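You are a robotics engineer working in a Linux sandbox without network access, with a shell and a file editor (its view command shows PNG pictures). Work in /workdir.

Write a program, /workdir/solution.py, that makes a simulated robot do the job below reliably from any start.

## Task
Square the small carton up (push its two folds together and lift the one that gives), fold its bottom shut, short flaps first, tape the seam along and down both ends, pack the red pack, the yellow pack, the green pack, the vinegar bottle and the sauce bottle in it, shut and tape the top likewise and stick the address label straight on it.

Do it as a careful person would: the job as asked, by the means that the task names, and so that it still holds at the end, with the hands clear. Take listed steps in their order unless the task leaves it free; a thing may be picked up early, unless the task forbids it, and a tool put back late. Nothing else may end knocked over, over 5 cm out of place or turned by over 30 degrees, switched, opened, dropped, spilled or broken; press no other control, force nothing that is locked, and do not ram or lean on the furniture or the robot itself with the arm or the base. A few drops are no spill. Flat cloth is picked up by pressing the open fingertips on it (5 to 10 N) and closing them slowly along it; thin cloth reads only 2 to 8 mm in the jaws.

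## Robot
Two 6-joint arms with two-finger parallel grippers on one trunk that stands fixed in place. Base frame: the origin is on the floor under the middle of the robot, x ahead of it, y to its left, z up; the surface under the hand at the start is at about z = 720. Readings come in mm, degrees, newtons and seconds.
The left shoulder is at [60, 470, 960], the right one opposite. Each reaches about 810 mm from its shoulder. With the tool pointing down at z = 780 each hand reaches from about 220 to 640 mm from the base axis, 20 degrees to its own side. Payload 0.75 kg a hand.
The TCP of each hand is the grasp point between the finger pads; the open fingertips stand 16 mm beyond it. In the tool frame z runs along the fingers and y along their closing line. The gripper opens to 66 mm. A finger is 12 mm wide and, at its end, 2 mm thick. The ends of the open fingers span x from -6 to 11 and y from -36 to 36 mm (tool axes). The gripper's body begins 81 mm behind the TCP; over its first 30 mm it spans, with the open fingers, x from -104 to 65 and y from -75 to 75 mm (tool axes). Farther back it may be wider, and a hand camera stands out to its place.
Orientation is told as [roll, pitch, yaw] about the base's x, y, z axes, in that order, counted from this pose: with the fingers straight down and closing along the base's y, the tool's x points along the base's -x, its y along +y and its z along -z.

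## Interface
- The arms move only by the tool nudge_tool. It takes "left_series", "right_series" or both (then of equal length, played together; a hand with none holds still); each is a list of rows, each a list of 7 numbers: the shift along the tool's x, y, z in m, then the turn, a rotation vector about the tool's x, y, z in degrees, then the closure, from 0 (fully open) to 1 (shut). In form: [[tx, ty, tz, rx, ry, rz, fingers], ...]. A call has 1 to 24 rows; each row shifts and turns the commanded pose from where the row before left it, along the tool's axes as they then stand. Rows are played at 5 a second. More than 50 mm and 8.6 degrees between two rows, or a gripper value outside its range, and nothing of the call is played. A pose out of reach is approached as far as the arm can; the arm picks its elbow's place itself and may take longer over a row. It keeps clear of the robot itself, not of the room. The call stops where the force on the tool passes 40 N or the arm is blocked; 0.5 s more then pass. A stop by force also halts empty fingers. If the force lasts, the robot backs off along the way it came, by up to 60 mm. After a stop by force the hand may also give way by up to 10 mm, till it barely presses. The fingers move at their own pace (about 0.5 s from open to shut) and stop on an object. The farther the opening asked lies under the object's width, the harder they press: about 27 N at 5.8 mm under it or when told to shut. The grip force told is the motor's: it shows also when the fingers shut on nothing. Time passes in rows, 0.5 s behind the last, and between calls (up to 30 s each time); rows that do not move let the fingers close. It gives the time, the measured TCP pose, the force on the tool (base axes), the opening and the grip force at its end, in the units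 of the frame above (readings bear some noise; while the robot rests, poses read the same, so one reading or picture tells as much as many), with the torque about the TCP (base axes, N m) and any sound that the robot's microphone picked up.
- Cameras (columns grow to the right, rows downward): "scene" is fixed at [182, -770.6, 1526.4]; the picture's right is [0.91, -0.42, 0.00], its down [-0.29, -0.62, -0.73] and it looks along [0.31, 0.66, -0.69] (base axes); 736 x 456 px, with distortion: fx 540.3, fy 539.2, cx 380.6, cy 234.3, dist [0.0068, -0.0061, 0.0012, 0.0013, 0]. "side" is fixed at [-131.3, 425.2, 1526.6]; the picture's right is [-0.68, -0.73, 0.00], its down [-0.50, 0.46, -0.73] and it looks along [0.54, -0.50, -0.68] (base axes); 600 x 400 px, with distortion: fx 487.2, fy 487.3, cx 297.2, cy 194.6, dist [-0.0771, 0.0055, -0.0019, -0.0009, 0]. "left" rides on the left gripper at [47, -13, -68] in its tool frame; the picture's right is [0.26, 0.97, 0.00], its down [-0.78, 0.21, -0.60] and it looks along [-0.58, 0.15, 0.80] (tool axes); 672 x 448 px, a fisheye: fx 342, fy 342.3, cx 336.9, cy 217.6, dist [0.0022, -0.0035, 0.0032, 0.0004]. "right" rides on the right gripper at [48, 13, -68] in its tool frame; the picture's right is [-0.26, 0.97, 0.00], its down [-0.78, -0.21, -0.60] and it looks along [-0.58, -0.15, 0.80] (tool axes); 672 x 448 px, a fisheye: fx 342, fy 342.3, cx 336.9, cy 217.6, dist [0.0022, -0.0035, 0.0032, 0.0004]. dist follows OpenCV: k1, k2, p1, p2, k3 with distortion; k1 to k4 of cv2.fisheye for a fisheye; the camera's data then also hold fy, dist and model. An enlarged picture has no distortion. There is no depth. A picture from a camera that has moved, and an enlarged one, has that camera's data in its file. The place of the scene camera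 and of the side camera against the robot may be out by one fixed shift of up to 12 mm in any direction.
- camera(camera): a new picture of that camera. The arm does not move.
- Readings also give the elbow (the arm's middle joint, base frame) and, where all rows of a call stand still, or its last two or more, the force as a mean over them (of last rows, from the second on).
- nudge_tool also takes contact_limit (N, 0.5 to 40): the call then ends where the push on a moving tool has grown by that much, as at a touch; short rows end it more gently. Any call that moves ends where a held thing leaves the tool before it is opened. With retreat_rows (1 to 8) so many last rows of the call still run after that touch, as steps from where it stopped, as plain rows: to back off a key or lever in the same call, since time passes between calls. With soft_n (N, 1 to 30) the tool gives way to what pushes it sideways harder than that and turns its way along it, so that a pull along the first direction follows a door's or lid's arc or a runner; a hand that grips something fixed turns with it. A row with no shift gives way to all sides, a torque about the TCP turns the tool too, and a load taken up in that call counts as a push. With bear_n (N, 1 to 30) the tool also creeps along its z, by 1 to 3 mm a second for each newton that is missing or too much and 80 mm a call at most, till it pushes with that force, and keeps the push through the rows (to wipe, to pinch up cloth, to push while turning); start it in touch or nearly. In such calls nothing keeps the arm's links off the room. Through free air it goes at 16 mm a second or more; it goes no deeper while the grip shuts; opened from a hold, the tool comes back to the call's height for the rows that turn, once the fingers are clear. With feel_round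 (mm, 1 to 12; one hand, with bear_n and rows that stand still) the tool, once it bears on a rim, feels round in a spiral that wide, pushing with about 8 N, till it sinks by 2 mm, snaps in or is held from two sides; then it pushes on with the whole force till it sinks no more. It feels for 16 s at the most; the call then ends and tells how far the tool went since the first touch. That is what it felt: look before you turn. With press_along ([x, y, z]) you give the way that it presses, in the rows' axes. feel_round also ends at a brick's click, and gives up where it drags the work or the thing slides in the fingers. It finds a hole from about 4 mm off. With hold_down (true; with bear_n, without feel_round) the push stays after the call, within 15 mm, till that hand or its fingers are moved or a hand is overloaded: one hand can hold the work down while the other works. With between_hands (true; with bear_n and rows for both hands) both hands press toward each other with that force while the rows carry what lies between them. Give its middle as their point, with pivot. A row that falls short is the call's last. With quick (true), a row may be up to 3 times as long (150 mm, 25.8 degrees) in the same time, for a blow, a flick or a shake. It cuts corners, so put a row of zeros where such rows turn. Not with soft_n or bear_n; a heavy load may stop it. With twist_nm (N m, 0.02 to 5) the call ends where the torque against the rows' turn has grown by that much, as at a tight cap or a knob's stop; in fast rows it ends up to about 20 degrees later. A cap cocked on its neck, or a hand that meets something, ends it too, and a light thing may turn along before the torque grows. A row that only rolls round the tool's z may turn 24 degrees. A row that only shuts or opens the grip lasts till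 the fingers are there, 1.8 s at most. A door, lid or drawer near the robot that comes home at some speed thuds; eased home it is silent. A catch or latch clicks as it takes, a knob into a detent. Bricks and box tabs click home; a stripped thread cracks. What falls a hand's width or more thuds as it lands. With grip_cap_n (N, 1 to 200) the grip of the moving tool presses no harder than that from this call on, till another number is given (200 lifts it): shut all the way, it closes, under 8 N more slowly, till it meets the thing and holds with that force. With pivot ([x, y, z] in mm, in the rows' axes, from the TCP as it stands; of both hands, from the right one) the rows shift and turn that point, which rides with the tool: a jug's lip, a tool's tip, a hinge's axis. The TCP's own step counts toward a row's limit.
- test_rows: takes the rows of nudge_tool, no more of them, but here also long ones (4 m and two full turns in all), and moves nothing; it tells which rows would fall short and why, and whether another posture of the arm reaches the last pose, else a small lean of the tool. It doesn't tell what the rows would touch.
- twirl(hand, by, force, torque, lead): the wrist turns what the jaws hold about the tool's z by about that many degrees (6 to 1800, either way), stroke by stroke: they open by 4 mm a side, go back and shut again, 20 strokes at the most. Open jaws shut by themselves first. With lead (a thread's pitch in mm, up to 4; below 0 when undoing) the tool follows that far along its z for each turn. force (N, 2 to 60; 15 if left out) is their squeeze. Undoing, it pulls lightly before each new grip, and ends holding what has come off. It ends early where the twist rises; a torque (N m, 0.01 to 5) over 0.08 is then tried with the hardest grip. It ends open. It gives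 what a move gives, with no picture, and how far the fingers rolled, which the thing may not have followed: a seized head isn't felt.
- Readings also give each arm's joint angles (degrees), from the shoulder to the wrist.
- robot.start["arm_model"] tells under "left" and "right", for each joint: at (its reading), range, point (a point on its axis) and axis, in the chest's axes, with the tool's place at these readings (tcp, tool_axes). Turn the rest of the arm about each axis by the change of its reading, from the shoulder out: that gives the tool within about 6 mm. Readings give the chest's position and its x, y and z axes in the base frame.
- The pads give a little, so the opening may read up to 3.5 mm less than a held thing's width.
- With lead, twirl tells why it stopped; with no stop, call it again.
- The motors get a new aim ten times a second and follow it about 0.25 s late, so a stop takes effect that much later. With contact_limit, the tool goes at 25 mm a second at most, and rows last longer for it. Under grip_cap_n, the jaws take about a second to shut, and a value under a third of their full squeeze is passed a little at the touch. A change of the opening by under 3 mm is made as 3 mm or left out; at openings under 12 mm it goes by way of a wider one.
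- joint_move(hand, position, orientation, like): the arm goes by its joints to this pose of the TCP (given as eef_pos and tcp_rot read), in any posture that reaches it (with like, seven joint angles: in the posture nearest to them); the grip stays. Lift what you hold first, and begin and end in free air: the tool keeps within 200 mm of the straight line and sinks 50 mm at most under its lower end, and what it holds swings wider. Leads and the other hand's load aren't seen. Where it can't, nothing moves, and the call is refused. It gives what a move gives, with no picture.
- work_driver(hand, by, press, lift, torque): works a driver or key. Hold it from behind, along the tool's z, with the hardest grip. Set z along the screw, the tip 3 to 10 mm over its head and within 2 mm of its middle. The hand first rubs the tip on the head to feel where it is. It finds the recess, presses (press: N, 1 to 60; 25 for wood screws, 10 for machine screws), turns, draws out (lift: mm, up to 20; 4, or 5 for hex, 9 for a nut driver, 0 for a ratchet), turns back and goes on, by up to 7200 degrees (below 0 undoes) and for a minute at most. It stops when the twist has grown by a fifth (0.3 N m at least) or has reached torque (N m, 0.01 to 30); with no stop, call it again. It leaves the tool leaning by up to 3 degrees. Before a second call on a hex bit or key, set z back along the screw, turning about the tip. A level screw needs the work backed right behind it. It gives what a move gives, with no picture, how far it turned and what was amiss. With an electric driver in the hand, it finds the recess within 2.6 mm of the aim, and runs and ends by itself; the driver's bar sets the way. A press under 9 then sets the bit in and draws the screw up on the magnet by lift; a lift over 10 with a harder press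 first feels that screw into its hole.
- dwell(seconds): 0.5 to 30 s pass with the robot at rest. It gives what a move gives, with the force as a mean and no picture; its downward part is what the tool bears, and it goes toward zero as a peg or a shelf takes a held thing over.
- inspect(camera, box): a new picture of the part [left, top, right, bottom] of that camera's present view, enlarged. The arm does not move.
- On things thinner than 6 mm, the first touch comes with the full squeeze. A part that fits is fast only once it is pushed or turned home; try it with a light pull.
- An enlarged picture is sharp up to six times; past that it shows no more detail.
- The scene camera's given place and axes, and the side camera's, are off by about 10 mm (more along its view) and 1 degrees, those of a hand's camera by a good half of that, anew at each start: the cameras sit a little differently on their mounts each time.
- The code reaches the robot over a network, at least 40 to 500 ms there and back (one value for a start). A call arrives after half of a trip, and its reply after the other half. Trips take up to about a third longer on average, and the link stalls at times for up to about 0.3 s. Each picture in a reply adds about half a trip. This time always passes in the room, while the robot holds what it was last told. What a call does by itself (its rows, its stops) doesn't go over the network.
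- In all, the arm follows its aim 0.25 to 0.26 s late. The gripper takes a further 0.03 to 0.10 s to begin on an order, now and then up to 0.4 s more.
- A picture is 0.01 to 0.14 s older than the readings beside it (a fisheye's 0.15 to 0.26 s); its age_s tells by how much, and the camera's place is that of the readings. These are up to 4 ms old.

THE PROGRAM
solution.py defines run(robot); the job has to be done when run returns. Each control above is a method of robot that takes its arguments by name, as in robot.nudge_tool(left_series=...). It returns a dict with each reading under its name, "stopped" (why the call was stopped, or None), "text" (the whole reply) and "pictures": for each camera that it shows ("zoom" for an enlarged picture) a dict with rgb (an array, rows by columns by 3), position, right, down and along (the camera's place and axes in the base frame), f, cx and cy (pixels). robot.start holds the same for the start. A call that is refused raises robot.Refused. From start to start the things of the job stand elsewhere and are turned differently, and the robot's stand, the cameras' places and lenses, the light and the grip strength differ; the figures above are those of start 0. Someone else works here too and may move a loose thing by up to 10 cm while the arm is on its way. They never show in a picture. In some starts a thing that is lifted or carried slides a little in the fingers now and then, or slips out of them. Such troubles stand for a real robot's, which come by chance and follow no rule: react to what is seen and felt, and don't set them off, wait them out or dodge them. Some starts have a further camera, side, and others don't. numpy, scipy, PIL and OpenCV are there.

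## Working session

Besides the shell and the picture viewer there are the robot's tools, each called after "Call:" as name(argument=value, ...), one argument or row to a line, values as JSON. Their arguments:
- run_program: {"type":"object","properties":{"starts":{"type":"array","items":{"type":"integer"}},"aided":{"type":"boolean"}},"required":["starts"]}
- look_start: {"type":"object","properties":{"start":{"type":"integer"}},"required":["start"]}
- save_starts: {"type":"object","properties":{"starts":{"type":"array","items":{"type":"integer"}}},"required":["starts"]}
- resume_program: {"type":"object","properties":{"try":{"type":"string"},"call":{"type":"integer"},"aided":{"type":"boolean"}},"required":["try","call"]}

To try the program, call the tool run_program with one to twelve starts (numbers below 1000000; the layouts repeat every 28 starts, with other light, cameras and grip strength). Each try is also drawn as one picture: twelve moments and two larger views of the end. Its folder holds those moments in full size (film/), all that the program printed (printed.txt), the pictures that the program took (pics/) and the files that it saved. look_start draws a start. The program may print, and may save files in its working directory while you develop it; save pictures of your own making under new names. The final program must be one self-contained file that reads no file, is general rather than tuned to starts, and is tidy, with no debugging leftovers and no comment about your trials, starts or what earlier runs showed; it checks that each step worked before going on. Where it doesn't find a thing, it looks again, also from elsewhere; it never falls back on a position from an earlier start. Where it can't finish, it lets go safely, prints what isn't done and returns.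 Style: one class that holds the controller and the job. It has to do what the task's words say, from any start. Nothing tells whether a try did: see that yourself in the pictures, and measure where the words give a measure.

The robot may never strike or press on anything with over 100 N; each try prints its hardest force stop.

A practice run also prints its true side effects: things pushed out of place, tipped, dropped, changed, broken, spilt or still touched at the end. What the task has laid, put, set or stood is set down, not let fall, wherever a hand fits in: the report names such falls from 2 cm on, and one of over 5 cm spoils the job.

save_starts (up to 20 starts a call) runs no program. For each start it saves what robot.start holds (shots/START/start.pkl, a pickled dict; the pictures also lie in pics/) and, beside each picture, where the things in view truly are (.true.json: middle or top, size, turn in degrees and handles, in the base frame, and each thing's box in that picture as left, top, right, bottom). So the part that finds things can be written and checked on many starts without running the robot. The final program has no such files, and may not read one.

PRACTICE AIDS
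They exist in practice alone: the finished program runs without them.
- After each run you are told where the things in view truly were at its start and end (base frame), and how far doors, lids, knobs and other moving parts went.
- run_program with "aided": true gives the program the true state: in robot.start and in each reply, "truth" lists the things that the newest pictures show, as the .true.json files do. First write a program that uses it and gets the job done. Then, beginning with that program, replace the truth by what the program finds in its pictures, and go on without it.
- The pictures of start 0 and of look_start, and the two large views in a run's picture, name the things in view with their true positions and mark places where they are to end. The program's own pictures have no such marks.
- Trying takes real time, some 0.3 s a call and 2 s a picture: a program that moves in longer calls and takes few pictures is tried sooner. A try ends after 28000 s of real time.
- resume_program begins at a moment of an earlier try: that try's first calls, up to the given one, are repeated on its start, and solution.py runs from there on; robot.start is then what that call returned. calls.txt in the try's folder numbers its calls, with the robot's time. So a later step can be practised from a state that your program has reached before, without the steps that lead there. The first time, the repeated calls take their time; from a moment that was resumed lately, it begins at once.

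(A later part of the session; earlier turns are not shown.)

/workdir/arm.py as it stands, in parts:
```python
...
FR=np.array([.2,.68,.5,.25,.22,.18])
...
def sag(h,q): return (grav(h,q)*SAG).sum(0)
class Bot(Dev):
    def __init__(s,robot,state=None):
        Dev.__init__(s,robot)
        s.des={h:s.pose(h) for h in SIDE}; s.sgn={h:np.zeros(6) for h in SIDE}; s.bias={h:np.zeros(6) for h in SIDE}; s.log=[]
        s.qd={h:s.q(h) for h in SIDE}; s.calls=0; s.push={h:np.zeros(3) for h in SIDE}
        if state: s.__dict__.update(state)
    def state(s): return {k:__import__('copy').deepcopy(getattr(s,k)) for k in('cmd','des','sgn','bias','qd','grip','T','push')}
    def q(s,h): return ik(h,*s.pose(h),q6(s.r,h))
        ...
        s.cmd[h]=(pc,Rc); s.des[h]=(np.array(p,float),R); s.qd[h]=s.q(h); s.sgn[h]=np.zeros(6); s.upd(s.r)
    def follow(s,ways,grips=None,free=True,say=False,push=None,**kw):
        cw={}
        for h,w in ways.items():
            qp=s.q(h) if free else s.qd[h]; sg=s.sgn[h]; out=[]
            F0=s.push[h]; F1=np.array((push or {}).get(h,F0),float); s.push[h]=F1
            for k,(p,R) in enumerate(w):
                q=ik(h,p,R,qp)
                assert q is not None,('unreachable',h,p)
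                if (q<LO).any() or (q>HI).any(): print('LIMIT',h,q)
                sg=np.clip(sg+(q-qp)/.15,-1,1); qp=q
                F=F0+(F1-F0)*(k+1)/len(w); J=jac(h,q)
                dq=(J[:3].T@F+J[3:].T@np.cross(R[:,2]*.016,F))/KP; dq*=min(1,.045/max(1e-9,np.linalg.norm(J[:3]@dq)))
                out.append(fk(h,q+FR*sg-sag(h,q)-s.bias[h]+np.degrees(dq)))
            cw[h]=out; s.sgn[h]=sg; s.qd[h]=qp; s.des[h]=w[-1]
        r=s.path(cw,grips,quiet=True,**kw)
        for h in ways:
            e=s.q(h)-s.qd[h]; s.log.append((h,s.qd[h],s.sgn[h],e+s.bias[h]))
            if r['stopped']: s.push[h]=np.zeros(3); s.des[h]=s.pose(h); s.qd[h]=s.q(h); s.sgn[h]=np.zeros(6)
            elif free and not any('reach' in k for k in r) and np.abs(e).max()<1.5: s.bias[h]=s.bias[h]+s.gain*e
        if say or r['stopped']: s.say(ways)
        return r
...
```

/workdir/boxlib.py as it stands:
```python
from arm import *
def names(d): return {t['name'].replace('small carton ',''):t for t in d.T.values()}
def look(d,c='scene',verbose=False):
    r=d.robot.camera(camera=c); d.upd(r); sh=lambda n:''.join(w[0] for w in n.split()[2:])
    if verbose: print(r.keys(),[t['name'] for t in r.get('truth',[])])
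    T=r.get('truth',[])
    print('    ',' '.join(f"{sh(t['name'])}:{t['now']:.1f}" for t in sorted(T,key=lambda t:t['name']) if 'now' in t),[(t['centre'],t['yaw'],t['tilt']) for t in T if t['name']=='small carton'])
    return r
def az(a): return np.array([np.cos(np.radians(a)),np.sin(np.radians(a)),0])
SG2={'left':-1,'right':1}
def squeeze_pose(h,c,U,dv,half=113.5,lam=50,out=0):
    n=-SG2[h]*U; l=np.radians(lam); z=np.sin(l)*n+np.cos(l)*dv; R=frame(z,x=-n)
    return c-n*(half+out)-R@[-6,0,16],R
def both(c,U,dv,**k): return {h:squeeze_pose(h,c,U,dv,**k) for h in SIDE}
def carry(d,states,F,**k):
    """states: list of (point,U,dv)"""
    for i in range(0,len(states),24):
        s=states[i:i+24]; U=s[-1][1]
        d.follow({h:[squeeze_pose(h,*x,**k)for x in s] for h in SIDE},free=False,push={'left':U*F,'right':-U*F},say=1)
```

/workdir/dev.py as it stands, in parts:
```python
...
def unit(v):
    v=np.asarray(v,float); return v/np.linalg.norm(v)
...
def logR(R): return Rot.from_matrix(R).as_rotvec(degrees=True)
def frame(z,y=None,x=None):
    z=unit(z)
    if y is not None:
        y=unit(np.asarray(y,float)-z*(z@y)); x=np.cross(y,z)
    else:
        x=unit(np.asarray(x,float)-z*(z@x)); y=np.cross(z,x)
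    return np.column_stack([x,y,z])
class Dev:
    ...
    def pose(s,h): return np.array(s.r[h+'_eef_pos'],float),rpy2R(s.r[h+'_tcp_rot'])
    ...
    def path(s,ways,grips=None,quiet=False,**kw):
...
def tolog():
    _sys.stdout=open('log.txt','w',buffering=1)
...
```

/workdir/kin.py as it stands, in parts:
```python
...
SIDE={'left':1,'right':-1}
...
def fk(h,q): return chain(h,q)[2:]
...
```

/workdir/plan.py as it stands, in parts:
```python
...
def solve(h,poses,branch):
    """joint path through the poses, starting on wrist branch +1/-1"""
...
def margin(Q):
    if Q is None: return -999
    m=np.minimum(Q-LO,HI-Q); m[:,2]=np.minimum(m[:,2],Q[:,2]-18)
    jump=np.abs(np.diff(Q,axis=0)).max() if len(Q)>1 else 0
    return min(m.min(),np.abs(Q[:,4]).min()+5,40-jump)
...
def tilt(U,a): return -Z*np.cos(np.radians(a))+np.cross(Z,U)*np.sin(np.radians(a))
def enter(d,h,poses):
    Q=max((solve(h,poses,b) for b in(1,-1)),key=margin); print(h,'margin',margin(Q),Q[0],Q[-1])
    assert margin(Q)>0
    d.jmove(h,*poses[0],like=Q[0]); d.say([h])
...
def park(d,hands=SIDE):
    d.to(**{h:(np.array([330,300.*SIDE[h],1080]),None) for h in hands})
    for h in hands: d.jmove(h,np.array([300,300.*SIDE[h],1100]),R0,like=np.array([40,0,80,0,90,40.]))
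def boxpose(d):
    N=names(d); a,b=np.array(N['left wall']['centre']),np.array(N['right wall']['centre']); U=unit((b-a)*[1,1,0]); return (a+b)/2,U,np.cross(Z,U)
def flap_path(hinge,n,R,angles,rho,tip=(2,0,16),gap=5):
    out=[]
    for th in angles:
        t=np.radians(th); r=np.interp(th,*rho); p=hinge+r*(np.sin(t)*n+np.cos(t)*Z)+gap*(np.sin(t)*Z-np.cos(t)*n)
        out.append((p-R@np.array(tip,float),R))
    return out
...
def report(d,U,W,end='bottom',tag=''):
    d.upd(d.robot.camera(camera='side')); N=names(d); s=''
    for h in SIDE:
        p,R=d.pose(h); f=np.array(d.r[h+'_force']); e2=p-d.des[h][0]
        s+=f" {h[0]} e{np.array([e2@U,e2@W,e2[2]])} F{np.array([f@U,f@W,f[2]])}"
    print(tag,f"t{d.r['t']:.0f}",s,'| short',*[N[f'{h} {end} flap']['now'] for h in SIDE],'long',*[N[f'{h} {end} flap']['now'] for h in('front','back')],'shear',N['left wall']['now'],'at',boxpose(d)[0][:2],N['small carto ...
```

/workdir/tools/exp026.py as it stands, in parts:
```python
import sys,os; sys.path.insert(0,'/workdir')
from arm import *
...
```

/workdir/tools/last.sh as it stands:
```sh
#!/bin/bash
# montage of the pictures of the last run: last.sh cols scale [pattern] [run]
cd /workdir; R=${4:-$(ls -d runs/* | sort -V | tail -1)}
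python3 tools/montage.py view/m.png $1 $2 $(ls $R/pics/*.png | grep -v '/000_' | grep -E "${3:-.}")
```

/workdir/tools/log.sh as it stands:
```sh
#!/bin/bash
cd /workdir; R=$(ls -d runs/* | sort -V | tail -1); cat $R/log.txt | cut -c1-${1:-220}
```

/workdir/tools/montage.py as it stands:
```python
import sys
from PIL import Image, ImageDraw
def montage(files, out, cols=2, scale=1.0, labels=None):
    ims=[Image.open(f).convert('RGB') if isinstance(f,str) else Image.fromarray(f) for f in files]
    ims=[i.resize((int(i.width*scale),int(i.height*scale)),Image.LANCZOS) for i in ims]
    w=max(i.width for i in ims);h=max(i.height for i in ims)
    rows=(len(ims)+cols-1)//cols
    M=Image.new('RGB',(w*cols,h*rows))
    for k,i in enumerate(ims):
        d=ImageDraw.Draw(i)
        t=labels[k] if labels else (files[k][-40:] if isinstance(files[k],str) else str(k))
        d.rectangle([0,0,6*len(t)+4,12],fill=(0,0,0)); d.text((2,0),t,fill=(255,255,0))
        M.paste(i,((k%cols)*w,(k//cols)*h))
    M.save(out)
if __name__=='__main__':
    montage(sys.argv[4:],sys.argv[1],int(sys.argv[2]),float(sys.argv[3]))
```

```bash
cd /workdir; grep -n dwell runs/047_start13/calls.txt | tail -1; python3 - <<'E'
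s=open('/workdir/solution.py').read()
open('/workdir/plan.py','a').write(s[s.index('def straddle'):s.index('def run')])
E
cat > solution.py <<'E'
import sys,os; sys.path.insert(0,'/workdir')
from plan import *
def onflap(h,c,U,n,th,al,g,u=62,rho=60,psi=88):
    p,R=straddle(h,c,U,n,psi,g,al=al); t=np.radians(th); s=SG2[h]
    yo=R[:,1]*np.sign(R[:,1]@(Z-s*U))
    return c+s*U*u-n*75+Z*68+rho*(np.sin(t)*n+np.cos(t)*Z)+Z*4-R@[2,0,16]-yo*g/2,R
def run(robot):
    tolog(); d=Bot(robot,pickle.load(open('/workdir/st042.pkl','rb'))[0]); look(d); look(d,'side')
    c,U,W=boxpose(d); print(c,U); n=W
    S=[(5,66),(15,66),(25,66),(35,66),(45,62),(55,58),(65,53),(75,47),(85,41)]
    T=[(54,32,46),(56,40,52),(58,48,60),(62,55,66),(70,58,66),(80,60,66),(90,60,66)]
    for h in SIDE: enter(d,h,[straddle(h,c,U,n,5,66,z=z) for z in (110,70,30)]+[straddle(h,c,U,n,*s) for s in S]+[onflap(h,c,U,n,*t) for t in T])
    d.by(left=Z*0,right=Z*0,n=3,grips={h:0 for h in SIDE})
    d.to(**{h:straddle(h,c,U,n,5,66,z=15) for h in SIDE})
    for s in S:
        d.to(**{h:straddle(h,c,U,n,*s) for h in SIDE},n=4,free=False,grips={h:1-s[1]/66 for h in SIDE},push={h:-Z*7+n*2 for h in SIDE})
    report(d,U,W,tag=s)
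    for t in T:
        d.to(**{h:onflap(h,c,U,n,*t) for h in SIDE},n=4,free=False,grips={h:1-t[2]/66 for h in SIDE}); report(d,U,W,tag=t)
    d.cam('scene')
    d.by(right=Z*0,n=3,free=False,push={'right':-Z*18})
    d.by(left=Z*60-U*30,free=False,push={'left':Z*0}); report(d,U,W); d.by(left=Z*80-U*30)
    c,U,W=boxpose(d)
    def far(th,a,g):
        R=frame(-Z-W*np.tan(np.radians(a))+U*np.tan(np.radians(30)),y=W)
        if R[:,0]@U<0: R=R@Rz(180)
        return flap_path(c+W*75+Z*68-U*45,-W,R,[th],([0,90],[58,55]),tip=(2,g/2*np.sign(R[:,1]@W),16),gap=3)[0]
    F=[(-12,15,44),(0,15,44),(10,15,44),(20,15,44),(30,15,44),(40,15,44),(50,15,44),(60,12,44),(70,8,44),(80,3,42),(90,0,40)]
    p,R=far(*F[0]); enter(d,'left',[(p+Z*60,R)]+[far(*f) for f in F])
    d.by(left=Z*0,n=3,grips={'left':1-44/66})
    for f in F:
        t=np.radians(f[0]); k=min(1,max(0,f[0])/15)
        d.to(left=far(*f),n=4,free=False,grips={'left':1-f[2]/66},push={'left':(-W*np.cos(t)-Z*np.sin(t))*7*k}); report(d,U,W,tag=f)
    d.by(left=Z*0,n=3,free=False,push={'left':-Z*20}); d.cam('scene')
    d.by(right=Z*60+U*30,free=False,push={'right':Z*0}); report(d,U,W); d.by(right=Z*60); park(d,['right']); report(d,U,W); d.cam('scene')
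    pickle.dump((d.state(),),open('/workdir/st048.pkl','wb'))
E
```

```text
162:162 226.7 s dwell
```

Call:
resume_program(
  try="042_start13",
  call=134,
  aided=true,
)

```text
start 13: the program crashed; ended at 234 s after 35 calls; force stops 1, the hardest at 44 N; side effects: sampler right bottom is still touched; sampler front bottom is still touched; picture: runs/048_start13/film.png
truly, at the start (base frame, mm): small carton middle [396.0, 50.0, 722.0], turned -91.0 degrees; red pack middle [400.0, 326.0, 782.0], turned 91.0 degrees; small carton inside top [334.0, 52.0, 798.0], turned -91.0 degrees; yellow pack middle [325.0, 320.0, 782.0], turned 94.0 degrees; green pack middle [250.0, 314.0, 782.0], turned 97.0 degrees; vinegar bottle middle [363.0, 418.0, 772.0], turned 94.0 degrees; sauce bottle middle [273.0, 411.0, 772.0], turned 94.0 degrees; address label middle [442.0, -327.0, 795.0], turned -86.0 degrees; small carton front bottom flap middle [289.0, 53.0, 722.0], turned to 0.0 degrees (shut 90.0, open 0.0); small carton left bottom flap middle [294.0, 88.0, 728.0], turned to 0.0 degrees (shut 90.0, open 0.0); small carton back bottom flap middle [286.0, -97.0, 731.0], turned to 0.0 degrees (shut 90.0, open 0.0); small carton left wall middle [396.0, 85.0, 728.0], turned to 2.0 degrees (shut 90.0, open 0.0); small carton back wall middle [392.0, -100.0, 731.0], turned to 178.0 degrees (shut 90.0, open 0.0); small carton right bottom flap middle [289.0, -132.0, 724.0], turned to -0.0 degrees (shut 90.0, open 0.0); sampler tray middle [322.0, 360.0, 727.0], turned 94.0 degrees; small carton right wall middle [391.0, -135.0, 724.0], turned to 2.0 degrees (shut 90.0, open 0.0)
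truly, at the end (base frame, mm): small carton middle [326.0, -81.0, 864.0], turned -48.0 degrees; red pack middle [400.0, 326.0, 782.0], turned 91.0 degrees; small carton inside top [384.0, -29.0, 925.0], turned -48.0 degrees; yellow pack middle [325.0, 320.0, 782.0], turned 94.0 degrees; green pack middle [250.0, 314.0, 782.0], turned 97.0 degrees; vinegar bottle middle [363.0, 418.0, 772.0], turned 94.0 degrees; sauce bottle middle [273.0, 411.0, 772.0], turned 94.0 degrees; address label middle [442.0, -327.0, 795.0], turned -86.0 degrees; small carton right bottom flap middle [437.0, -87.0, 910.0], turned to 116.9 degrees (shut 90.0, open 0.0); small carton front bottom flap middle [351.0, -58.0, 951.0], turned to 59.5 degrees (shut 90.0, open 0.0); small carton right wall middle [459.0, -113.0, 863.0], turned to 89.2 degrees (shut 90.0, open 0.0); small carton left bottom flap middle [335.0, 25.0, 929.0], turned to 88.1 degrees (shut 90.0, open 0.0); small carton back bottom flap middle [443.0, 22.0, 969.0], turned to -1.3 degrees (shut 90.0, open 0.0); small carton back wall middle [442.0, 21.0, 862.0], turned to 90.8 degrees (shut 90.0, open 0.0); small carton left wall middle [309.0, 53.0, 863.0], turned to 89.2 degrees (shut 90.0, open 0.0); small carton right top flap middle [458.0, -114.0, 761.0], turned to -0.0 degrees (shut 90.0, open 0.0)
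truly, parts that move: small carton front bottom flap turns from 90 (shut) to 0 (open) degrees: 0 at the start, -1.5 to 65.2 on the way, 59.5 at the end; small carton left bottom flap turns from 90 (shut) to 0 (open) degrees: 0 at the start, 0 to 118.9 on the way, 88.1 at the end; small carton back bottom flap turns from 90 (shut) to 0 (open) degrees: 0 at the start, -1.4 to 0 on the way, -1.3 at the end; small carton left wall turns from 90 (shut) to 0 (open) degrees: 2 at the start, 2 to 89.3 on the way, 89.2 at the end; small carton back wall turns from 90 (shut) to 0 (open) degrees: 178 at the start, 90.7 to 178 on the way, 90.8 at the end; small carton right bottom flap turns from 90 (shut) to 0 (open) degrees: -0 at the start, -0 to 131.4 on the way, 116.9 at the end; small carton right wall turns from 90 (shut) to 0 (open) degrees: 2 at the start, 2 to 89.3 on the way, 89.2 at the end; small carton left top flap turns from 90 (shut) to 0 (open) degrees: -0 at the start, -0 to -0 on the way, -0 at the end
Traceback (most recent call last):
  File "solution.py", line 29, in run
    p,R=far(*F[0]); enter(d,'left',[(p+Z*60,R)]+[far(*f) for f in F])
                    ~~~~~^^^^^^^^^^^^^^^^^^^^^^^^^^^^^^^^^^^^^^^^^^^^
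  File "/workdir/plan.py", line 33, in enter
    assert margin(Q)>0
           ^^^^^^^^^^^
AssertionError
```

```bash
cd /workdir; tools/log.sh 200 | tail -32; tools/last.sh 3 0.7 scene
```

```text
     bbf:-1.4 fbf:-1.5 lbf:80.2 lw:88.2 rbf:81.3 rw:88.2 [([303.0, -100.0, 864.0], -48.0, 90)]
     bbf:-1.4 fbf:-1.5 lbf:80.2 lw:88.2 rbf:81.3 rw:88.2 [([303.0, -100.0, 864.0], -48.0, 90)]
[362. -51. 864.] [ 0.7 -0.8  0. ]
left margin 2.3500212533748766 [ 77.3   5.4 106.1 103.2 -26.5 -86.6] [ 66.9  16.1  98.6 165.1 -37.5 -64.1]
t200 l p[ 261.   -24.5 1066.9] e[ 0.7 -1.   8.2] er[-0.8 -0.4 -0.2] F[ 1.  -0.4  1.5] w35.6 g0 q[ 77   5 106 103 -26 -87]
right margin 24.624128445714746 [  22.3   24.5   78.1   60.9  101.4 -104.8] [ 31.7  31.8  73.   29.9  81.9 -17.8]
t203 r p[ 374.  -154.4 1060.2] e[-2.4  1.   1.5] er[-0.3 -0.4  0.3] F[-4.5 -1.8 -1.5] w36.0 g0 q[  23   24   78   61  101 -105]
(85, 41) t218  l e[2.6 8.3 6.3] F[ 3.2 -1.2  9. ] r e[-9.6  2.7 10.5] F[-1.9 -2.3 16. ] | short 92.1 93.6 long 57.0 -1.3 shear 89.3 at [368. -46.] -49.0 90
(54, 32, 46) t220  l e[ 1.4 10.5 -5. ] F[0.9 0.3 0.8] r e[-11.2   0.7   1.4] F[-1.   6.3  6.5] | short 99.1 100.8 long 58.0 -1.3 shear 89.3 at [365.5 -48. ] -49.0 90
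(56, 40, 52) t222  l e[ 1.1 10.3 -5.2] F[ 1.8  0.8 -0.5] r e[-9.5  1.4  2.3] F[-1.8 -0.   4.8] | short 96.5 105.3 long 54.6 -1.3 shear 87.5 at [371.5 -43.5] -47.0 90
(58, 48, 60) t223  l e[ 2.1  8.3 -4.1] F[-2.1  0.8  3.7] r e[-13.7   1.5   4. ] F[-3.5 -2.6  6.5] | short 96.8 109.8 long 53.8 -1.3 shear 87.6 at [373.  -42.5] -47.0 90
(62, 55, 66) t225  l e[ 2.9  8.2 -2.3] F[-0.4  1.7  3.4] r e[-17.7   1.4   5.3] F[-4.6 -3.1  6.8] | short 99.1 111.8 long 54.7 -1.3 shear 88.0 at [375.5 -41.5] -47.0 90
(70, 58, 66) t226  l e[3.5 8.7 0.4] F[-0.8  1.4  6.8] r e[-18.6   3.3   7.6] F[-5.2 -6.8 13.8] | short 109.4 118.6 long 59.8 -1.3 shear 87.9 at [379.  -38.5] -47.0 90
(80, 60, 66) t228  l e[4.5 8.8 7.4] F[-7.7  2.9 13.1] r e[-18.4   3.9  12.8] F[-4.7 -8.  17.4] | short 116.6 129.5 long 64.2 -1.3 shear 88.0 at [381. -36.] -47.0 90
(90, 60, 66) t230  l e[ 5.  11.6 16.8] F[-15.2   4.4  33.7] r e[-17.7   6.6  21.8] F[-2.7  0.5 29.6] | short 118.9 130.6 long 64.9 -1.3 shear 87.9 at [384.  -33.5] -47.0 90
t232 l p[299.5  21.8 952.6] e[0. 0. 0.] er[0. 0. 0.] F[-3.2  6.2  6.6] w66.0 g1 q[ 66  14  98 165 -39 -65]
   STOP stopped in row 2 (right hand): the force on the tool passed its limit at 44 N (the readings are from after the stop); the commanded pose is now the me
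 t232  l e[0. 0. 0.] F[-6.8  1.7  6.6] r e[-21.3   6.   24.1] F[ 0.1 -4.5  7.2] | short 107.8 125.3 long 62.4 -1.3 shear 89.1 at [382.5 -31.5] -47.0 91
left margin -14.287825687691225 [  44.9   14.9   75.6 -163.4  -61.2  -10.8] [  60.2   20.6   89.  -189.3  -41.4   17.7]
```

```bash
cd /workdir; python3 - <<'E'
s=open('arm.py').read()
s=s.replace("out.append(fk(h,q+FR*sg-sag(h,q)-s.bias[h]+np.degrees(dq)))","pc,Rc=fk(h,q+FR*sg-sag(h,q)-s.bias[h]+np.degrees(dq)); out.append((pc+s.trim[h]*(0 if free else 1),Rc))")
s=s.replace("        if state: s.__dict__.update(state)","        s.trim={h:np.zeros(3) for h in SIDE}\n        if state: s.__dict__.update(state)")
s=s.replace("'T','push')}","'T','push','trim')}")
s=s.replace("def follow(s,ways,grips=None,free=True,say=False,push=None,**kw):","def follow(s,ways,grips=None,free=True,say=False,push=None,servo=None,**kw):")
s=s.replace("            if r['stopped']: s.push[h]","            if free or r['stopped']: s.trim[h]=np.zeros(3)\n            elif servo is not None:\n                for a in servo: s.trim[h]=s.trim[h]+.6*a*(a@(s.des[h][0]-s.pose(h)[0]))\n            if r['stopped']: s.push[h]")
open('arm.py','w').write(s)
s=open('solution.py').read()
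s=s.replace("T=[(54,32,46),(56,40,52),(58,48,60),(62,55,66),(70,58,66),(80,60,66),(90,60,66)]","T=[(52,32,41,72),(52,41,45,76),(52,50,52,80),(52,58,62,82),(54,60,66,82),(66,60,66,80),(78,60,66,76),(90,60,66,72)]")
s=s.replace("push={h:-Z*7+n*2 for h in SIDE})","push={h:-Z*7+n*2 for h in SIDE},servo=[U,W])")
s=s.replace("grips={h:1-t[2]/66 for h in SIDE}); report","grips={h:1-t[2]/66 for h in SIDE},servo=[U,W],push={h:-Z*5+n*2 for h in SIDE}); report")
s=s.replace("for h in SIDE: enter(d,h,[straddle(h,c,U,n,5,66,z=z) for z in (110,70,30)]+[straddle(h,c,U,n,*s) for s in S]+[onflap(h,c,U,n,*t) for t in T])","for h in SIDE: enter(d,h,[straddle(h,c,U,n,5,66,z=z) for z in (110,70,30)]+[straddle(h,c,U,n,*s) for s in S]+[onflap(h,c,U,n,*t) for t in T])")
s=s.replace("if R[:,0]@U<0: R=R@Rz(180)","if R[:,0]@U<0: R=R@Rz(180)").replace("U*np.tan(np.radians(30))","U*np.tan(np.radians(LEAN))").replace("def run(robot):","LEAN=20\ndef run(robot):")
open('solution.py','w').write(s)
E
cat > /tmp/s5.py <<'E'
import sys; sys.path.insert(0,'/workdir')
from solution import *
c=np.array([365,-48,864.]);U=az(-48);W=np.cross(Z,U)
F=[(-12,15,44),(0,15,44),(10,15,44),(20,15,44),(30,15,44),(40,15,44),(50,15,44),(60,12,44),(70,8,44),(80,3,42),(90,0,40)]
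for L in (0,10,20,30,40):
  for sg in(1,-1):
    def far(th,a,g):
        R=frame(-Z-W*np.tan(np.radians(a))+U*np.tan(np.radians(L)),y=W)
        if R[:,0]@U*sg<0: R=R@Rz(180)
        return flap_path(c+W*75+Z*68-U*45,-W,R,[th],([0,90],[58,55]),tip=(2,g/2*np.sign(R[:,1]@W),16),gap=3)[0]
    p,R=far(*F[0]); print(L,sg,[round(margin(solve('left',[(p+Z*50,R)]+[far(*f) for f in F],b))) for b in(1,-1)])
E
python3 /tmp/s5.py
```

```text
0 1 [-999, -999]
0 -1 [-999, -999]
10 1 [-7, -7]
10 -1 [23, -7]
20 1 [-22, -11]
20 -1 [30, -135]
30 1 [-27, -16]
30 -1 [31, -132]
40 1 [-38, -28]
40 -1 [29, -131]
```

```bash
cd /workdir; sed -i 's/if R\[:,0\]@U<0: R=R@Rz(180)/if R[:,0]@U>0: R=R@Rz(180)/; s/^LEAN=20/LEAN=32/' solution.py
```

```text
(no output)
```

Call:
resume_program(
  try="042_start13",
  call=134,
  aided=true,
)

```text
start 13: the program crashed; ended at 197 s after 2 calls; force stops 0; side effects: none; picture: runs/049_start13/film.png
truly, at the start (base frame, mm): small carton middle [396.0, 50.0, 722.0], turned -91.0 degrees; red pack middle [400.0, 326.0, 782.0], turned 91.0 degrees; small carton inside top [334.0, 52.0, 798.0], turned -91.0 degrees; yellow pack middle [325.0, 320.0, 782.0], turned 94.0 degrees; green pack middle [250.0, 314.0, 782.0], turned 97.0 degrees; vinegar bottle middle [363.0, 418.0, 772.0], turned 94.0 degrees; sauce bottle middle [273.0, 411.0, 772.0], turned 94.0 degrees; address label middle [442.0, -327.0, 795.0], turned -86.0 degrees; small carton front bottom flap middle [289.0, 53.0, 722.0], turned to 0.0 degrees (shut 90.0, open 0.0); small carton left bottom flap middle [294.0, 88.0, 728.0], turned to 0.0 degrees (shut 90.0, open 0.0); small carton back bottom flap middle [286.0, -97.0, 731.0], turned to 0.0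 degrees (shut 90.0, open 0.0); small carton left wall middle [396.0, 85.0, 728.0], turned to 2.0 degrees (shut 90.0, open 0.0); small carton back wall middle [392.0, -100.0, 731.0], turned to 178.0 degrees (shut 90.0, open 0.0); small carton right bottom flap middle [289.0, -132.0, 724.0], turned to -0.0 degrees (shut 90.0, open 0.0); sampler tray middle [322.0, 360.0, 727.0], turned 94.0 degrees; small carton right wall middle [391.0, -135.0, 724.0], turned to 2.0 degrees (shut 90.0, open 0.0)
truly, at the end (base frame, mm): small carton middle [303.0, -100.0, 864.0], turned -48.0 degrees; red pack middle [400.0, 326.0, 782.0], turned 91.0 degrees; small carton inside top [360.0, -49.0, 926.0], turned -48.0 degrees; yellow pack middle [325.0, 320.0, 782.0], turned 94.0 degrees; green pack middle [250.0, 314.0, 782.0], turned 97.0 degrees; vinegar bottle middle [363.0, 418.0, 772.0], turned 94.0 degrees; sauce bottle middle [273.0, 411.0, 772.0], turned 94.0 degrees; address label middle [442.0, -327.0, 795.0], turned -86.0 degrees; small carton front bottom flap middle [302.0, -101.0, 970.0], turned to -1.5 degrees (shut 90.0, open 0.0); small carton right bottom flap middle [412.0, -106.0, 934.0], turned to 81.3 degrees (shut 90.0, open 0.0); small carton right wall middle [436.0, -135.0, 864.0], turned to 88.2 degrees (shut 90.0, open 0.0); small carton left bottom flap middle [312.0, 4.0, 935.0], turned to 80.2 degrees (shut 90.0, open 0.0); small carton back bottom flap middle [422.0, -1.0, 970.0], turned to -1.4 degrees (shut 90.0, open 0.0); small carton left wall middle [288.0, 33.0, 864.0], turned to 88.2 degrees (shut 90.0, open 0.0); label feeder middle [468.0, -325.0, 757.0], turned -86.0 degrees; sampler tray middle [322.0, 360.0, 727.0], turned 94.0 degrees
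truly, parts that move: small carton front bottom flap turns from 90 (shut) to 0 (open) degrees: 0 at the start, -1.5 to 0 on the way, -1.5 at the end; small carton left bottom flap turns from 90 (shut) to 0 (open) degrees: 0 at the start, 0 to 80.2 on the way, 80.2 at the end; small carton back bottom flap turns from 90 (shut) to 0 (open) degrees: 0 at the start, -1.4 to 0 on the way, -1.4 at the end; small carton left wall turns from 90 (shut) to 0 (open) degrees: 2 at the start, 2 to 88.2 on the way, 88.2 at the end; small carton back wall turns from 90 (shut) to 0 (open) degrees: 178 at the start, 178 to 178 on the way, 178 at the end; small carton right bottom flap turns from 90 (shut) to 0 (open) degrees: -0 at the start, -0 to 81.3 on the way, 81.3 at the end; small carton right wall turns from 90 (shut) to 0 (open) degrees: 2 at the start, 2 to 88.2 on the way, 88.2 at the end
Traceback (most recent call last):
  File "solution.py", line 13, in run
    for h in SIDE: enter(d,h,[straddle(h,c,U,n,5,66,z=z) for z in (110,70,30)]+[straddle(h,c,U,n,*s) for s in S]+[onflap(h,c,U,n,*t) for t in T])
                   ~~~~~^^^^^^^^^^^^^^^^^^^^^^^^^^^^^^^^^^^^^^^^^^^^^^^^^^^^^^^^^^^^^^^^^^^^^^^^^^^^^^^^^^^^^^^^^^^^^^^^^^^^^^^^^^^^^^^^^^^^^^^^^
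  File "/workdir/plan.py", line 33, in enter
    assert margin(Q)>0
           ^^^^^^^^^^^
AssertionError
```

```bash
cd /workdir; tools/log.sh 200 | tail -28; tools/last.sh 3 0.7 scene
```

```text
     bbf:-1.4 fbf:-1.5 lbf:80.2 lw:88.2 rbf:81.3 rw:88.2 [([303.0, -100.0, 864.0], -48.0, 90)]
     bbf:-1.4 fbf:-1.5 lbf:80.2 lw:88.2 rbf:81.3 rw:88.2 [([303.0, -100.0, 864.0], -48.0, 90)]
[362. -51. 864.] [ 0.7 -0.8  0. ]
left margin -0.9007262892022254 [ 77.3   5.4 106.1 103.2 -26.5 -86.6] [ 67.4  14.5 101.  164.5 -36.8 -63.1]
```

```bash
cd /workdir; python3 - <<'E'
s=open('plan.py').read()
s=s.replace("    if R[:,0]@(up+n)>0: R=R@Rz(180)\n    return c+s*U*u-n*(75-w)+Z*(68+z)-R@[8,0,16]+yo*(g/2+1),R","    if (R[:,0]@(up+n)>0)!=FLIP[h]: R=R@Rz(180)\n    return c+s*U*u-n*(75-w)+Z*(68+z)-R@[-3 if FLIP[h] else 8,0,16]+yo*(g/2+1),R")
s=s.replace("def straddle","FLIP={'left':False,'right':False}\ndef straddle")
open('plan.py','w').write(s)
E
cat > /tmp/s5.py <<'E'
import sys; sys.path.insert(0,'/workdir')
from solution import *
c=np.array([362,-51,864.]);U=az(-48);n=W=np.cross(Z,U)
S=[(5,66),(15,66),(25,66),(35,66),(45,62),(55,58),(65,53),(75,47),(85,41)]
T=[(52,32,41,72),(52,41,45,76),(52,50,52,80),(52,58,62,82),(54,60,66,82),(66,60,66,80),(78,60,66,76),(90,60,66,72)]
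for h in SIDE:
  for f in(0,1):
    FLIP[h]=bool(f)
    P=[straddle(h,c,U,n,5,66,z=z) for z in (110,70,30)]+[straddle(h,c,U,n,*s) for s in S]+[onflap(h,c,U,n,*t) for t in T]
    print(h,f,[round(margin(solve(h,P,b))) for b in(1,-1)])
E
python3 /tmp/s5.py
```

```text
left 0 [-46, 1]
left 1 [2, -199]
right 0 [24, 3]
right 1 [13, 3]
```

```bash
cd /workdir; python3 - <<'E'
s=open('plan.py').read()
s=s.replace("def enter(d,h,poses):\n","def dense(P,k=3): return [P[0]]+[(a[0]+(b[0]-a[0])*t,a[1]@rv(logR(a[1].T@b[1])*t)) for a,b in zip(P,P[1:]) for t in np.arange(1,k+1)/k]\ndef enter(d,h,poses):\n    poses=dense(poses)\n")
open('plan.py','w').write(s)
E
sed -i 's/solve(h,P,b)/solve(h,dense(P),b)/' /tmp/s5.py; python3 /tmp/s5.py
```

```text
left 0 [-46, 11]
left 1 [26, -45]
right 0 [24, 3]
right 1 [13, 3]
```

Call:
resume_program(
  try="042_start13",
  call=134,
  aided=true,
)

```text
start 13: the program ran to its end; ended at 265 s after 70 calls; force stops 0; side effects: sampler left bottom is still touched; sampler back bottom is still touched; picture: runs/050_start13/film.png
truly, at the start (base frame, mm): small carton middle [396.0, 50.0, 722.0], turned -91.0 degrees; red pack middle [400.0, 326.0, 782.0], turned 91.0 degrees; small carton inside top [334.0, 52.0, 798.0], turned -91.0 degrees; yellow pack middle [325.0, 320.0, 782.0], turned 94.0 degrees; green pack middle [250.0, 314.0, 782.0], turned 97.0 degrees; vinegar bottle middle [363.0, 418.0, 772.0], turned 94.0 degrees; sauce bottle middle [273.0, 411.0, 772.0], turned 94.0 degrees; address label middle [442.0, -327.0, 795.0], turned -86.0 degrees; small carton front bottom flap middle [289.0, 53.0, 722.0], turned to 0.0 degrees (shut 90.0, open 0.0); small carton left bottom flap middle [294.0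, 88.0, 728.0], turned to 0.0 degrees (shut 90.0, open 0.0); small carton back bottom flap middle [286.0, -97.0, 731.0], turned to 0.0 degrees (shut 90.0, open 0.0); small carton left wall middle [396.0, 85.0, 728.0], turned to 2.0 degrees (shut 90.0, open 0.0); small carton back wall middle [392.0, -100.0, 731.0], turned to 178.0 degrees (shut 90.0, open 0.0); small carton right bottom flap middle [289.0, -132.0, 724.0], turned to -0.0 degrees (shut 90.0, open 0.0); sampler tray middle [322.0, 360.0, 727.0], turned 94.0 degrees; small carton right wall middle [391.0, -135.0, 724.0], turned to 2.0 degrees (shut 90.0, open 0.0)
truly, at the end (base frame, mm): small carton middle [359.0, -98.0, 865.0], turned -40.0 degrees; red pack middle [400.0, 326.0, 782.0], turned 91.0 degrees; yellow pack middle [325.0, 320.0, 782.0], turned 94.0 degrees; green pack middle [250.0, 314.0, 782.0], turned 97.0 degrees; vinegar bottle middle [363.0, 418.0, 772.0], turned 94.0 degrees; sauce bottle middle [273.0, 411.0, 772.0], turned 94.0 degrees; address label middle [442.0, -327.0, 795.0], turned -86.0 degrees; small carton back bottom flap middle [458.0, 21.0, 967.0], turned to 1.2 degrees (shut 90.0, open 0.0); small carton left bottom flap middle [352.0, 10.0, 926.0], turned to 91.3 degrees (shut 90.0, open 0.0); small carton back wall middle [458.0, 19.0, 861.0], turned to 90.2 degrees (shut 90.0, open 0.0); small carton left wall middle [323.0, 33.0, 862.0], turned to 89.8 degrees (shut 90.0, open 0.0); small carton front bottom flap middle [368.0, -85.0, 969.0], turned to 20.3 degrees (shut 90.0, open 0.0); small carton right bottom flap middle [466.0, -85.0, 934.0], turned to 81.6 degrees (shut 90.0, open 0.0); small carton right wall middle [494.0, -111.0, 864.0], turned to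 89.8 degrees (shut 90.0, open 0.0); small carton back top flap middle [466.0, 27.0, 757.0], turned to -21.4 degrees (shut 90.0, open 0.0); small carton left top flap middle [322.0, 30.0, 759.0], turned to 0.3 degrees (shut 90.0, open 0.0)
truly, parts that move: small carton front bottom flap turns from 90 (shut) to 0 (open) degrees: 0 at the start, -1.5 to 52.2 on the way, 20.3 at the end; small carton left bottom flap turns from 90 (shut) to 0 (open) degrees: 0 at the start, 0 to 106 on the way, 91.3 at the end; small carton back bottom flap turns from 90 (shut) to 0 (open) degrees: 0 at the start, -1.4 to 13.4 on the way, 1.2 at the end; small carton left wall turns from 90 (shut) to 0 (open) degrees: 2 at the start, 2 to 92.4 on the way, 89.8 at the end; small carton back wall turns from 90 (shut) to 0 (open) degrees: 178 at the start, 87.6 to 178 on the way, 90.2 at the end; small carton right bottom flap turns from 90 (shut) to 0 (open) degrees: -0 at the start, -0 to 106.8 on the way, 81.6 at the end; small carton right wall turns from 90 (shut) to 0 (open) degrees: 2 at the start, 2 to 92.4 on the way, 89.8 at the end; small carton left top flap turns from 90 (shut) to 0 (open) degrees: -0 at the start, -0 to 0.3 on the way, 0.3 at the end
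```

```bash
cd /workdir; tools/log.sh 200 | tail -28; tools/last.sh 3 0.7 scene
```

```text
t200 l p[ 259.8  -25.8 1067.3] e[-0.5 -2.3  8.6] er[-1.  -0.3 -0.5] F[ 1.1 -1.4  1.8] w35.6 g0 q[ 77   5 105 103 -26 -87]
right margin 24.624128445714746 [  22.3   24.5   78.1   60.9  101.4 -104.8] [ 30.6  32.2  72.4  29.7  82.6 -18.6]
t203 r p[ 373.9 -154.3 1060.1] e[-2.5  1.1  1.4] er[-0.3 -0.4  0.3] F[-4.2 -1.5 -0.7] w36.0 g0 q[  23   24   78   61  101 -105]
(85, 41) t218  l e[-1.5 -4.2  5.5] F[4.8 0.7 8.7] r e[-4.8 -0.4 10.3] F[-6.9 -6.7 14.9] | short 92.7 93.3 long 52.2 -1.3 shear 88.6 at [370.5 -44.5] -47.0 90
(52, 32, 41, 72) t220  l e[-3.3 -4.2 -6.4] F[ 0.5 -1.9 -1.4] r e[18.6 -0.3  1.5] F[0.2 0.6 3.8] | short 83.7 88.6 long 43.0 -1.3 shear 92.4 at [381. -48.] -44.0 90
(52, 41, 45, 76) t222  l e[-0.7 -1.  -6.7] F[ 1.  -0.6 -2.9] r e[ 7.7 -0.8 -0.4] F[-1.  -1.5  1.1] | short 82.7 90.9 long 38.5 -1.3 shear 92.4 at [384.5 -44.5] -45.0 90
(52, 50, 52, 80) t223  l e[-0.3 -1.2 -6.3] F[-3.6  1.4 -1. ] r e[ 2.6 -0.4 -1.9] F[-0.6 -0.1  1.4] | short 81.1 90.7 long 32.5 -1.3 shear 92.4 at [392. -41.] -45.0 90
(52, 58, 62, 82) t225  l e[-0.8 -1.6 -5.8] F[-3.6  0.6 -1.5] r e[ 3.5  0.4 -4.4] F[ 0.2 -0.2 -1.6] | short 80.1 87.3 long 26.2 -1.3 shear 91.7 at [402. -42.] -45.0 90
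(54, 60, 66, 82) t226  l e[ 0.  -2.1 -5.9] F[-4.8  1.3  0.2] r e[ 2.2  0.7 -3.3] F[ 0.1  0.  -1.7] | short 80.1 87.1 long 25.6 -1.3 shear 91.6 at [403.5 -40. ] -45.0 90
(66, 60, 66, 80) t228  l e[ 0.   0.1 -5.9] F[ 0.7 -0.2  2.8] r e[ 0.3 -0.4 -4.4] F[-0.8 -5.3 -0.5] | short 80.1 87.0 long 25.4 -1.3 shear 91.6 at [412. -31.] -46.0 90
(78, 60, 66, 76) t229  l e[ 0.3  0.  -6.2] F[ 0.5 -1.2  2.9] r e[ 0.  -1.3 -5.1] F[0.7 1.1 1.4] | short 80.0 86.6 long 24.6 -1.3 shear 91.5 at [418.  -24.5] -46.0 90
(90, 60, 66, 72) t231  l e[-0.1 -1.1 -6.9] F[ 1.3 -2.2  2.9] r e[2.8 1.6 2.8] F[ 2.5 -2.3 10.3] | short 80.0 86.3 long 23.9 -1.2 shear 91.4 at [421.5 -21. ] -46.0 90
 t234  l e[ 0.7 -4.8 -2.5] F[-0.1  0.8 -2.2] r e[3.1 1.3 2. ] F[ 2.6 -1.3 22.5] | short 80.0 86.3 long 23.9 -1.2 shear 91.4 at [421.5 -21.5] -46.0 90
left margin 36.29294418090171 [ 41.5  17.9  71.2  17.4  61.  -12.7] [56.3 22.5 86.  -8.4 40.2 15.1]
t239 l p[ 433.7   66.8 1071.5] e[-2.2 -0.7  5. ] er[-0.5 -0.5 -0.4] F[-5.5  3.1 -1.9] w66.0 g0 q[ 42  17  71  18  61 -13]
(-12, 15, 44) t241  l e[1.6 0.4 0.8] F[0.4 1.  2.7] r e[3.  0.9 2. ] F[ 4.   0.1 22.9] | short 80.0 86.3 long 23.9 -1.2 shear 91.4 at [421.5 -21.5] -46.0 90
(0, 15, 44) t243  l e[ 0.7  0.6 -6. ] F[ 5.7 -0.1 -0.7] r e[3.  0.9 2. ] F[ 3.  -0.3 22.3] | short 80.0 86.3 long 23.9 -1.0 shear 91.4 at [421.5 -21.5] -46.0 90
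(10, 15, 44) t245  l e[ 0.5  2.  -5. ] F[9.6 4.4 0. ] r e[2.8 0.4 2.2] F[ 2.4 -2.1 23.9] | short 80.0 86.3 long 23.9 6.8 shear 91.4 at [421.  -21.5] -46.0 90
(20, 15, 44) t246  l e[-0.6  3.2 -3.8] F[5.  6.7 1.4] r e[ 3.3 -3.8 -6.8] F[ 2.  -4.8 14.6] | short 80.1 84.3 long 21.3 11.4 shear 90.7 at [418. -23.] -44.0 90
(30, 15, 44) t248  l e[ 0.4 11.5 -0.9] F[-1.8  7.7  5.8] r e[ 3.5 -4.  -7.1] F[ 2.  -5.8 16.5] | short 80.3 84.3 long 21.5 12.0 shear 90.7 at [418. -23.] -44.0 90
(40, 15, 44) t249  l e[ 2.1 19.3  1.2] F[-3.1  8.8  9.7] r e[ 3.3 -4.1 -7.1] F[ 2.5 -6.2 17.7] | short 80.5 84.2 long 21.5 12.8 shear 90.6 at [418. -24.] -44.0 90
(50, 15, 44) t251  l e[ 3.7 26.7  3.7] F[-0.5  9.8 11.3] r e[ 3.4 -4.3 -7.1] F[ 2.7 -6.9 18.3] | short 80.7 84.0 long 21.5 13.2 shear 90.6 at [418. -24.] -44.0 90
(60, 12, 44) t252  l e[ 4.7 33.3  3.9] F[ 0.2 10.3 10.8] r e[ 3.4 -4.5 -7.1] F[ 1.8 -7.8 18.3] | short 80.8 84.0 long 21.5 13.4 shear 90.6 at [417.5 -24. ] -44.0 90
(70, 8, 44) t254  l e[ 5.7 39.6  3.6] F[ 1.6 10.7 11. ] r e[ 3.4 -4.8 -6.6] F[ 2.8 -8.1 17.9] | short 80.9 84.0 long 21.6 10.9 shear 90.6 at [417.5 -24. ] -44.0 90
(80, 3, 42) t256  l e[ 4.9 44.  -0.2] F[ 2.  10.4 10.7] r e[ 3.4 -5.  -6.6] F[ 2.3 -7.4 18.4] | short 82.6 84.0 long 21.7 5.7 shear 90.5 at [417.  -24.5] -44.0 90
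(90, 0, 40) t257  l e[ 4.8 45.4  2.5] F[-1.1  9.2 14.1] r e[ 3.4 -5.2 -6.6] F[ 2.3 -7.4 17.6] | short 89.7 83.9 long 21.7 5.0 shear 90.5 at [417.  -24.5] -44.0 90
 t260  l e[ 2.8 29.3 -1.5] F[ 1.7  6.1 24.4] r e[ 0.1 -1.3 -8.3] F[ 0.1  0.5 -2.2] | short 91.3 81.3 long 20.8 1.1 shear 89.6 at [409. -39.] -40.0 91
 t264  l e[ 2.7 28.7 -1.5] F[ 1.7  5.8 24.4] r e[-0.4  1.3 -0.3] F[1.1 3.6 1.4] | short 91.3 81.6 long 20.3 1.2 shear 89.8 at [408.5 -39. ] -40.0 91
```

```bash
cd /workdir
cat > solution.py <<'E'
import sys,os; sys.path.insert(0,'/workdir')
from plan import *
def run(robot):
    tolog(); d=Bot(robot); look(d); look(d,'side')
    c,U,W=boxpose(d); print(c,U)
    n={'left':U,'right':-U}; R={}; tip={}
    for h in SIDE:
        z=unit(-Z+n[h]*np.tan(np.radians(22))+W*np.tan(np.radians(8)*(1 if h=='right' else -1)))
        R[h]=frame(z,y=n[h]); 
        if (R[h][:,0]@W>0)==(h=='right'): R[h]=R[h]@Rz(180)
        tip[h]=(2,-18*np.sign(R[h][:,1]@n[h]),16)
    R['left']=R['left']@Rz(180); tip['left']=(2,-tip['left'][1],16)
    def P(angles,w=0): return {h:flap_path(c+U*110*SG2[h]+Z*64+W*w,n[h],R[h],angles,([0,90,135],[56,54,50]),tip=tip[h],gap=2) for h in SIDE}
    A=P(np.arange(-12,100,6.5))
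    for h in SIDE: enter(d,h,[(A[h][0][0]+Z*45,R[h])]+A[h])
    d.by(left=Z*0,right=Z*0,n=3,grips={'left':1-36/66,'right':1-36/66})
    d.to(**{h:A[h][0] for h in SIDE})
    for a in (-4,4,12,20,28,36,44,52,60,75,90,98):
        t=np.radians(a); f=np.interp(a,[0,15,90],[0,6,4.5])
        d.to(**{h:v[0] for h,v in P([a],15).items()},n=3,free=False,push={h:(n[h]*np.cos(t)-Z*np.sin(t))*f for h in SIDE})
        if a in(20,44,75,98): report(d,U,W,tag=a)
    d.r=robot.dwell(seconds=4)
    d.to(right=P([45])['right'][0],free=False,push={'right':Z*0},step=12); d.by(right=Z*60+U*20); report(d,U,W)
    c,U,W=boxpose(d); h='right'
    S=[(5,66),(15,66),(25,66),(35,66),(45,62),(55,58),(65,53),(75,47),(85,41)]
    enter(d,h,[straddle(h,c,U,W,5,66,z=z) for z in (110,70,30)]+[straddle(h,c,U,W,*s) for s in S])
    d.by(right=Z*0,n=3,grips={h:0}); d.to(right=straddle(h,c,U,W,5,66,z=15)); z=-8
    for s in S:
        f=np.interp(s[0],[25,45,85],[0,6,4])
        d.to(right=straddle(h,c,U,W,*s,z=z),n=4,free=False,grips={h:1-s[1]/66},push={h:-Z*(12+f)+W*f}); report(d,U,W,tag=(s,round(z)))
        z+=.7*(d.pose(h)[0]-d.des[h][0])[2]+1.5
    d.cam('scene')
    d.by(left=Z*50-U*25,free=False,push={'left':Z*0},step=12); d.by(left=Z*60-U*10); report(d,U,W)
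    c,U,W=boxpose(d)
    def far(th,a,g,rho):
        R=frame(-Z-W*np.tan(np.radians(a))+U*np.tan(np.radians(32)),y=W)
        if R[:,0]@U>0: R=R@Rz(180)
        return flap_path(c+W*75+Z*68-U*25,-W,R,[th],([0,90],[rho,rho]),tip=(2,g/2*np.sign(R[:,1]@W),16),gap=3)[0]
    F=[(-12,15,66,58),(0,15,66,58),(10,15,66,58),(20,15,66,57),(30,15,66,56),(40,15,66,55),(50,12,66,54),(55,0,64,53)]
    G=[(65,0,56,52),(75,0,50,52),(85,0,46,52),(92,0,46,52)]
    p,R=far(*F[0]); enter(d,'left',[(p+Z*60,R)]+[far(*f) for f in F+G])
    d.by(left=Z*0,n=3,grips={'left':0})
    for f in F:
        t=np.radians(f[0]); k=min(1,max(0,f[0])/15)
        d.to(left=far(*f),n=4,free=False,grips={'left':1-f[2]/66},push={'left':(-W*np.cos(t)-Z*np.sin(t))*7*k if f[1] else -Z*10}); report(d,U,W,tag=f)
    d.cam('scene')
    d.by(right=Z*3,free=False,push={'right':Z*0},n=3,grips={'right':1-54/66}); report(d,U,W)
    d.by(right=-d.des[h][1][:,2]*80,step=10,free=False); report(d,U,W); d.by(right=Z*60)
    for f in G:
        d.to(left=far(*f),n=4,free=False,grips={'left':1-f[2]/66},push={'left':-Z*np.interp(f[0],[55,90],[12,22])}); report(d,U,W,tag=f)
    park(d,['right']); report(d,U,W); d.cam('scene')
    pickle.dump((d.state(),),open('/workdir/st051.pkl','wb'))
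E
```

```text
(no output)
```

Call:
resume_program(
  try="041_start13",
  call=81,
  aided=true,
)

```text
start 13: the program ran to its end; ended at 231 s after 87 calls; force stops 0; side effects: sampler left bottom is still touched; sampler back bottom is still touched; picture: runs/051_start13/film.png
truly, at the start (base frame, mm): small carton middle [396.0, 50.0, 722.0], turned -91.0 degrees; red pack middle [400.0, 326.0, 782.0], turned 91.0 degrees; small carton inside top [334.0, 52.0, 798.0], turned -91.0 degrees; yellow pack middle [325.0, 320.0, 782.0], turned 94.0 degrees; green pack middle [250.0, 314.0, 782.0], turned 97.0 degrees; vinegar bottle middle [363.0, 418.0, 772.0], turned 94.0 degrees; sauce bottle middle [273.0, 411.0, 772.0], turned 94.0 degrees; address label middle [442.0, -327.0, 795.0], turned -86.0 degrees; small carton front bottom flap middle [289.0, 53.0, 722.0], turned to 0.0 degrees (shut 90.0, open 0.0); small carton left bottom flap middle [294.0, 88.0, 728.0], turned to 0.0 degrees (shut 90.0, open 0.0); small carton back bottom flap middle [286.0, -97.0, 731.0], turned to 0.0 degrees (shut 90.0, open 0.0); small carton left wall middle [396.0, 85.0, 728.0], turned to 2.0 degrees (shut 90.0, open 0.0); small carton back wall middle [392.0, -100.0, 731.0], turned to 178.0 degrees (shut 90.0, open 0.0); small carton right bottom flap middle [289.0, -132.0, 724.0], turned to -0.0 degrees (shut 90.0, open 0.0); sampler tray middle [322.0, 360.0, 727.0], turned 94.0 degrees; small carton right wall middle [391.0, -135.0, 724.0], turned to 2.0 degrees (shut 90.0, open 0.0)
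truly, at the end (base frame, mm): small carton middle [301.0, -150.0, 864.0], turned -35.0 degrees; red pack middle [400.0, 326.0, 782.0], turned 91.0 degrees; small carton inside top [346.0, -87.0, 926.0], turned -35.0 degrees; yellow pack middle [325.0, 320.0, 782.0], turned 94.0 degrees; green pack middle [250.0, 314.0, 782.0], turned 97.0 degrees; vinegar bottle middle [363.0, 418.0, 772.0], turned 94.0 degrees; sauce bottle middle [273.0, 411.0, 772.0], turned 94.0 degrees; address label middle [442.0, -327.0, 795.0], turned -86.0 degrees; small carton back bottom flap middle [396.0, -26.0, 970.0], turned to -3.0 degrees (shut 90.0, open 0.0); small carton left bottom flap middle [287.0, -48.0, 929.0], turned to 88.5 degrees (shut 90.0, open 0.0); small carton back wall middle [395.0, -28.0, 863.0], turned to 92.5 degrees (shut 90.0, open 0.0); small carton front bottom flap middle [313.0, -133.0, 964.0], turned to 32.6 degrees (shut 90.0, open 0.0); small carton left wall middle [257.0, -25.0, 864.0], turned to 87.5 degrees (shut 90.0, open 0.0); small carton right bottom flap middle [410.0, -130.0, 934.0], turned to 81.2 degrees (shut 90.0, open 0.0); small carton right wall middle [440.0, -153.0, 864.0], turned to 87.5 degrees (shut 90.0, open 0.0); small carton back top flap middle [397.0, -24.0, 757.0], turned to -7.2 degrees (shut 90.0, open 0.0)
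truly, parts that move: small carton front bottom flap turns from 90 (shut) to 0 (open) degrees: 0 at the start, -2.6 to 60.8 on the way, 32.6 at the end; small carton left bottom flap turns from 90 (shut) to 0 (open) degrees: 0 at the start, 0 to 107.9 on the way, 88.5 at the end; small carton back bottom flap turns from 90 (shut) to 0 (open) degrees: 0 at the start, -3.1 to 14.5 on the way, -3 at the end; small carton left wall turns from 90 (shut) to 0 (open) degrees: 2 at the start, 2 to 91.7 on the way, 87.5 at the end; small carton back wall turns from 90 (shut) to 0 (open) degrees: 178 at the start, 88.3 to 178 on the way, 92.5 at the end; small carton right bottom flap turns from 90 (shut) to 0 (open) degrees: -0 at the start, -0 to 108.6 on the way, 81.2 at the end; small carton right wall turns from 90 (shut) to 0 (open) degrees: 2 at the start, 2 to 91.7 on the way, 87.5 at the end; small carton front top flap turns from 90 (shut) to 0 (open) degrees: 0.8 at the start, -1.1 to 0.8 on the way, 0.3 at the end
```

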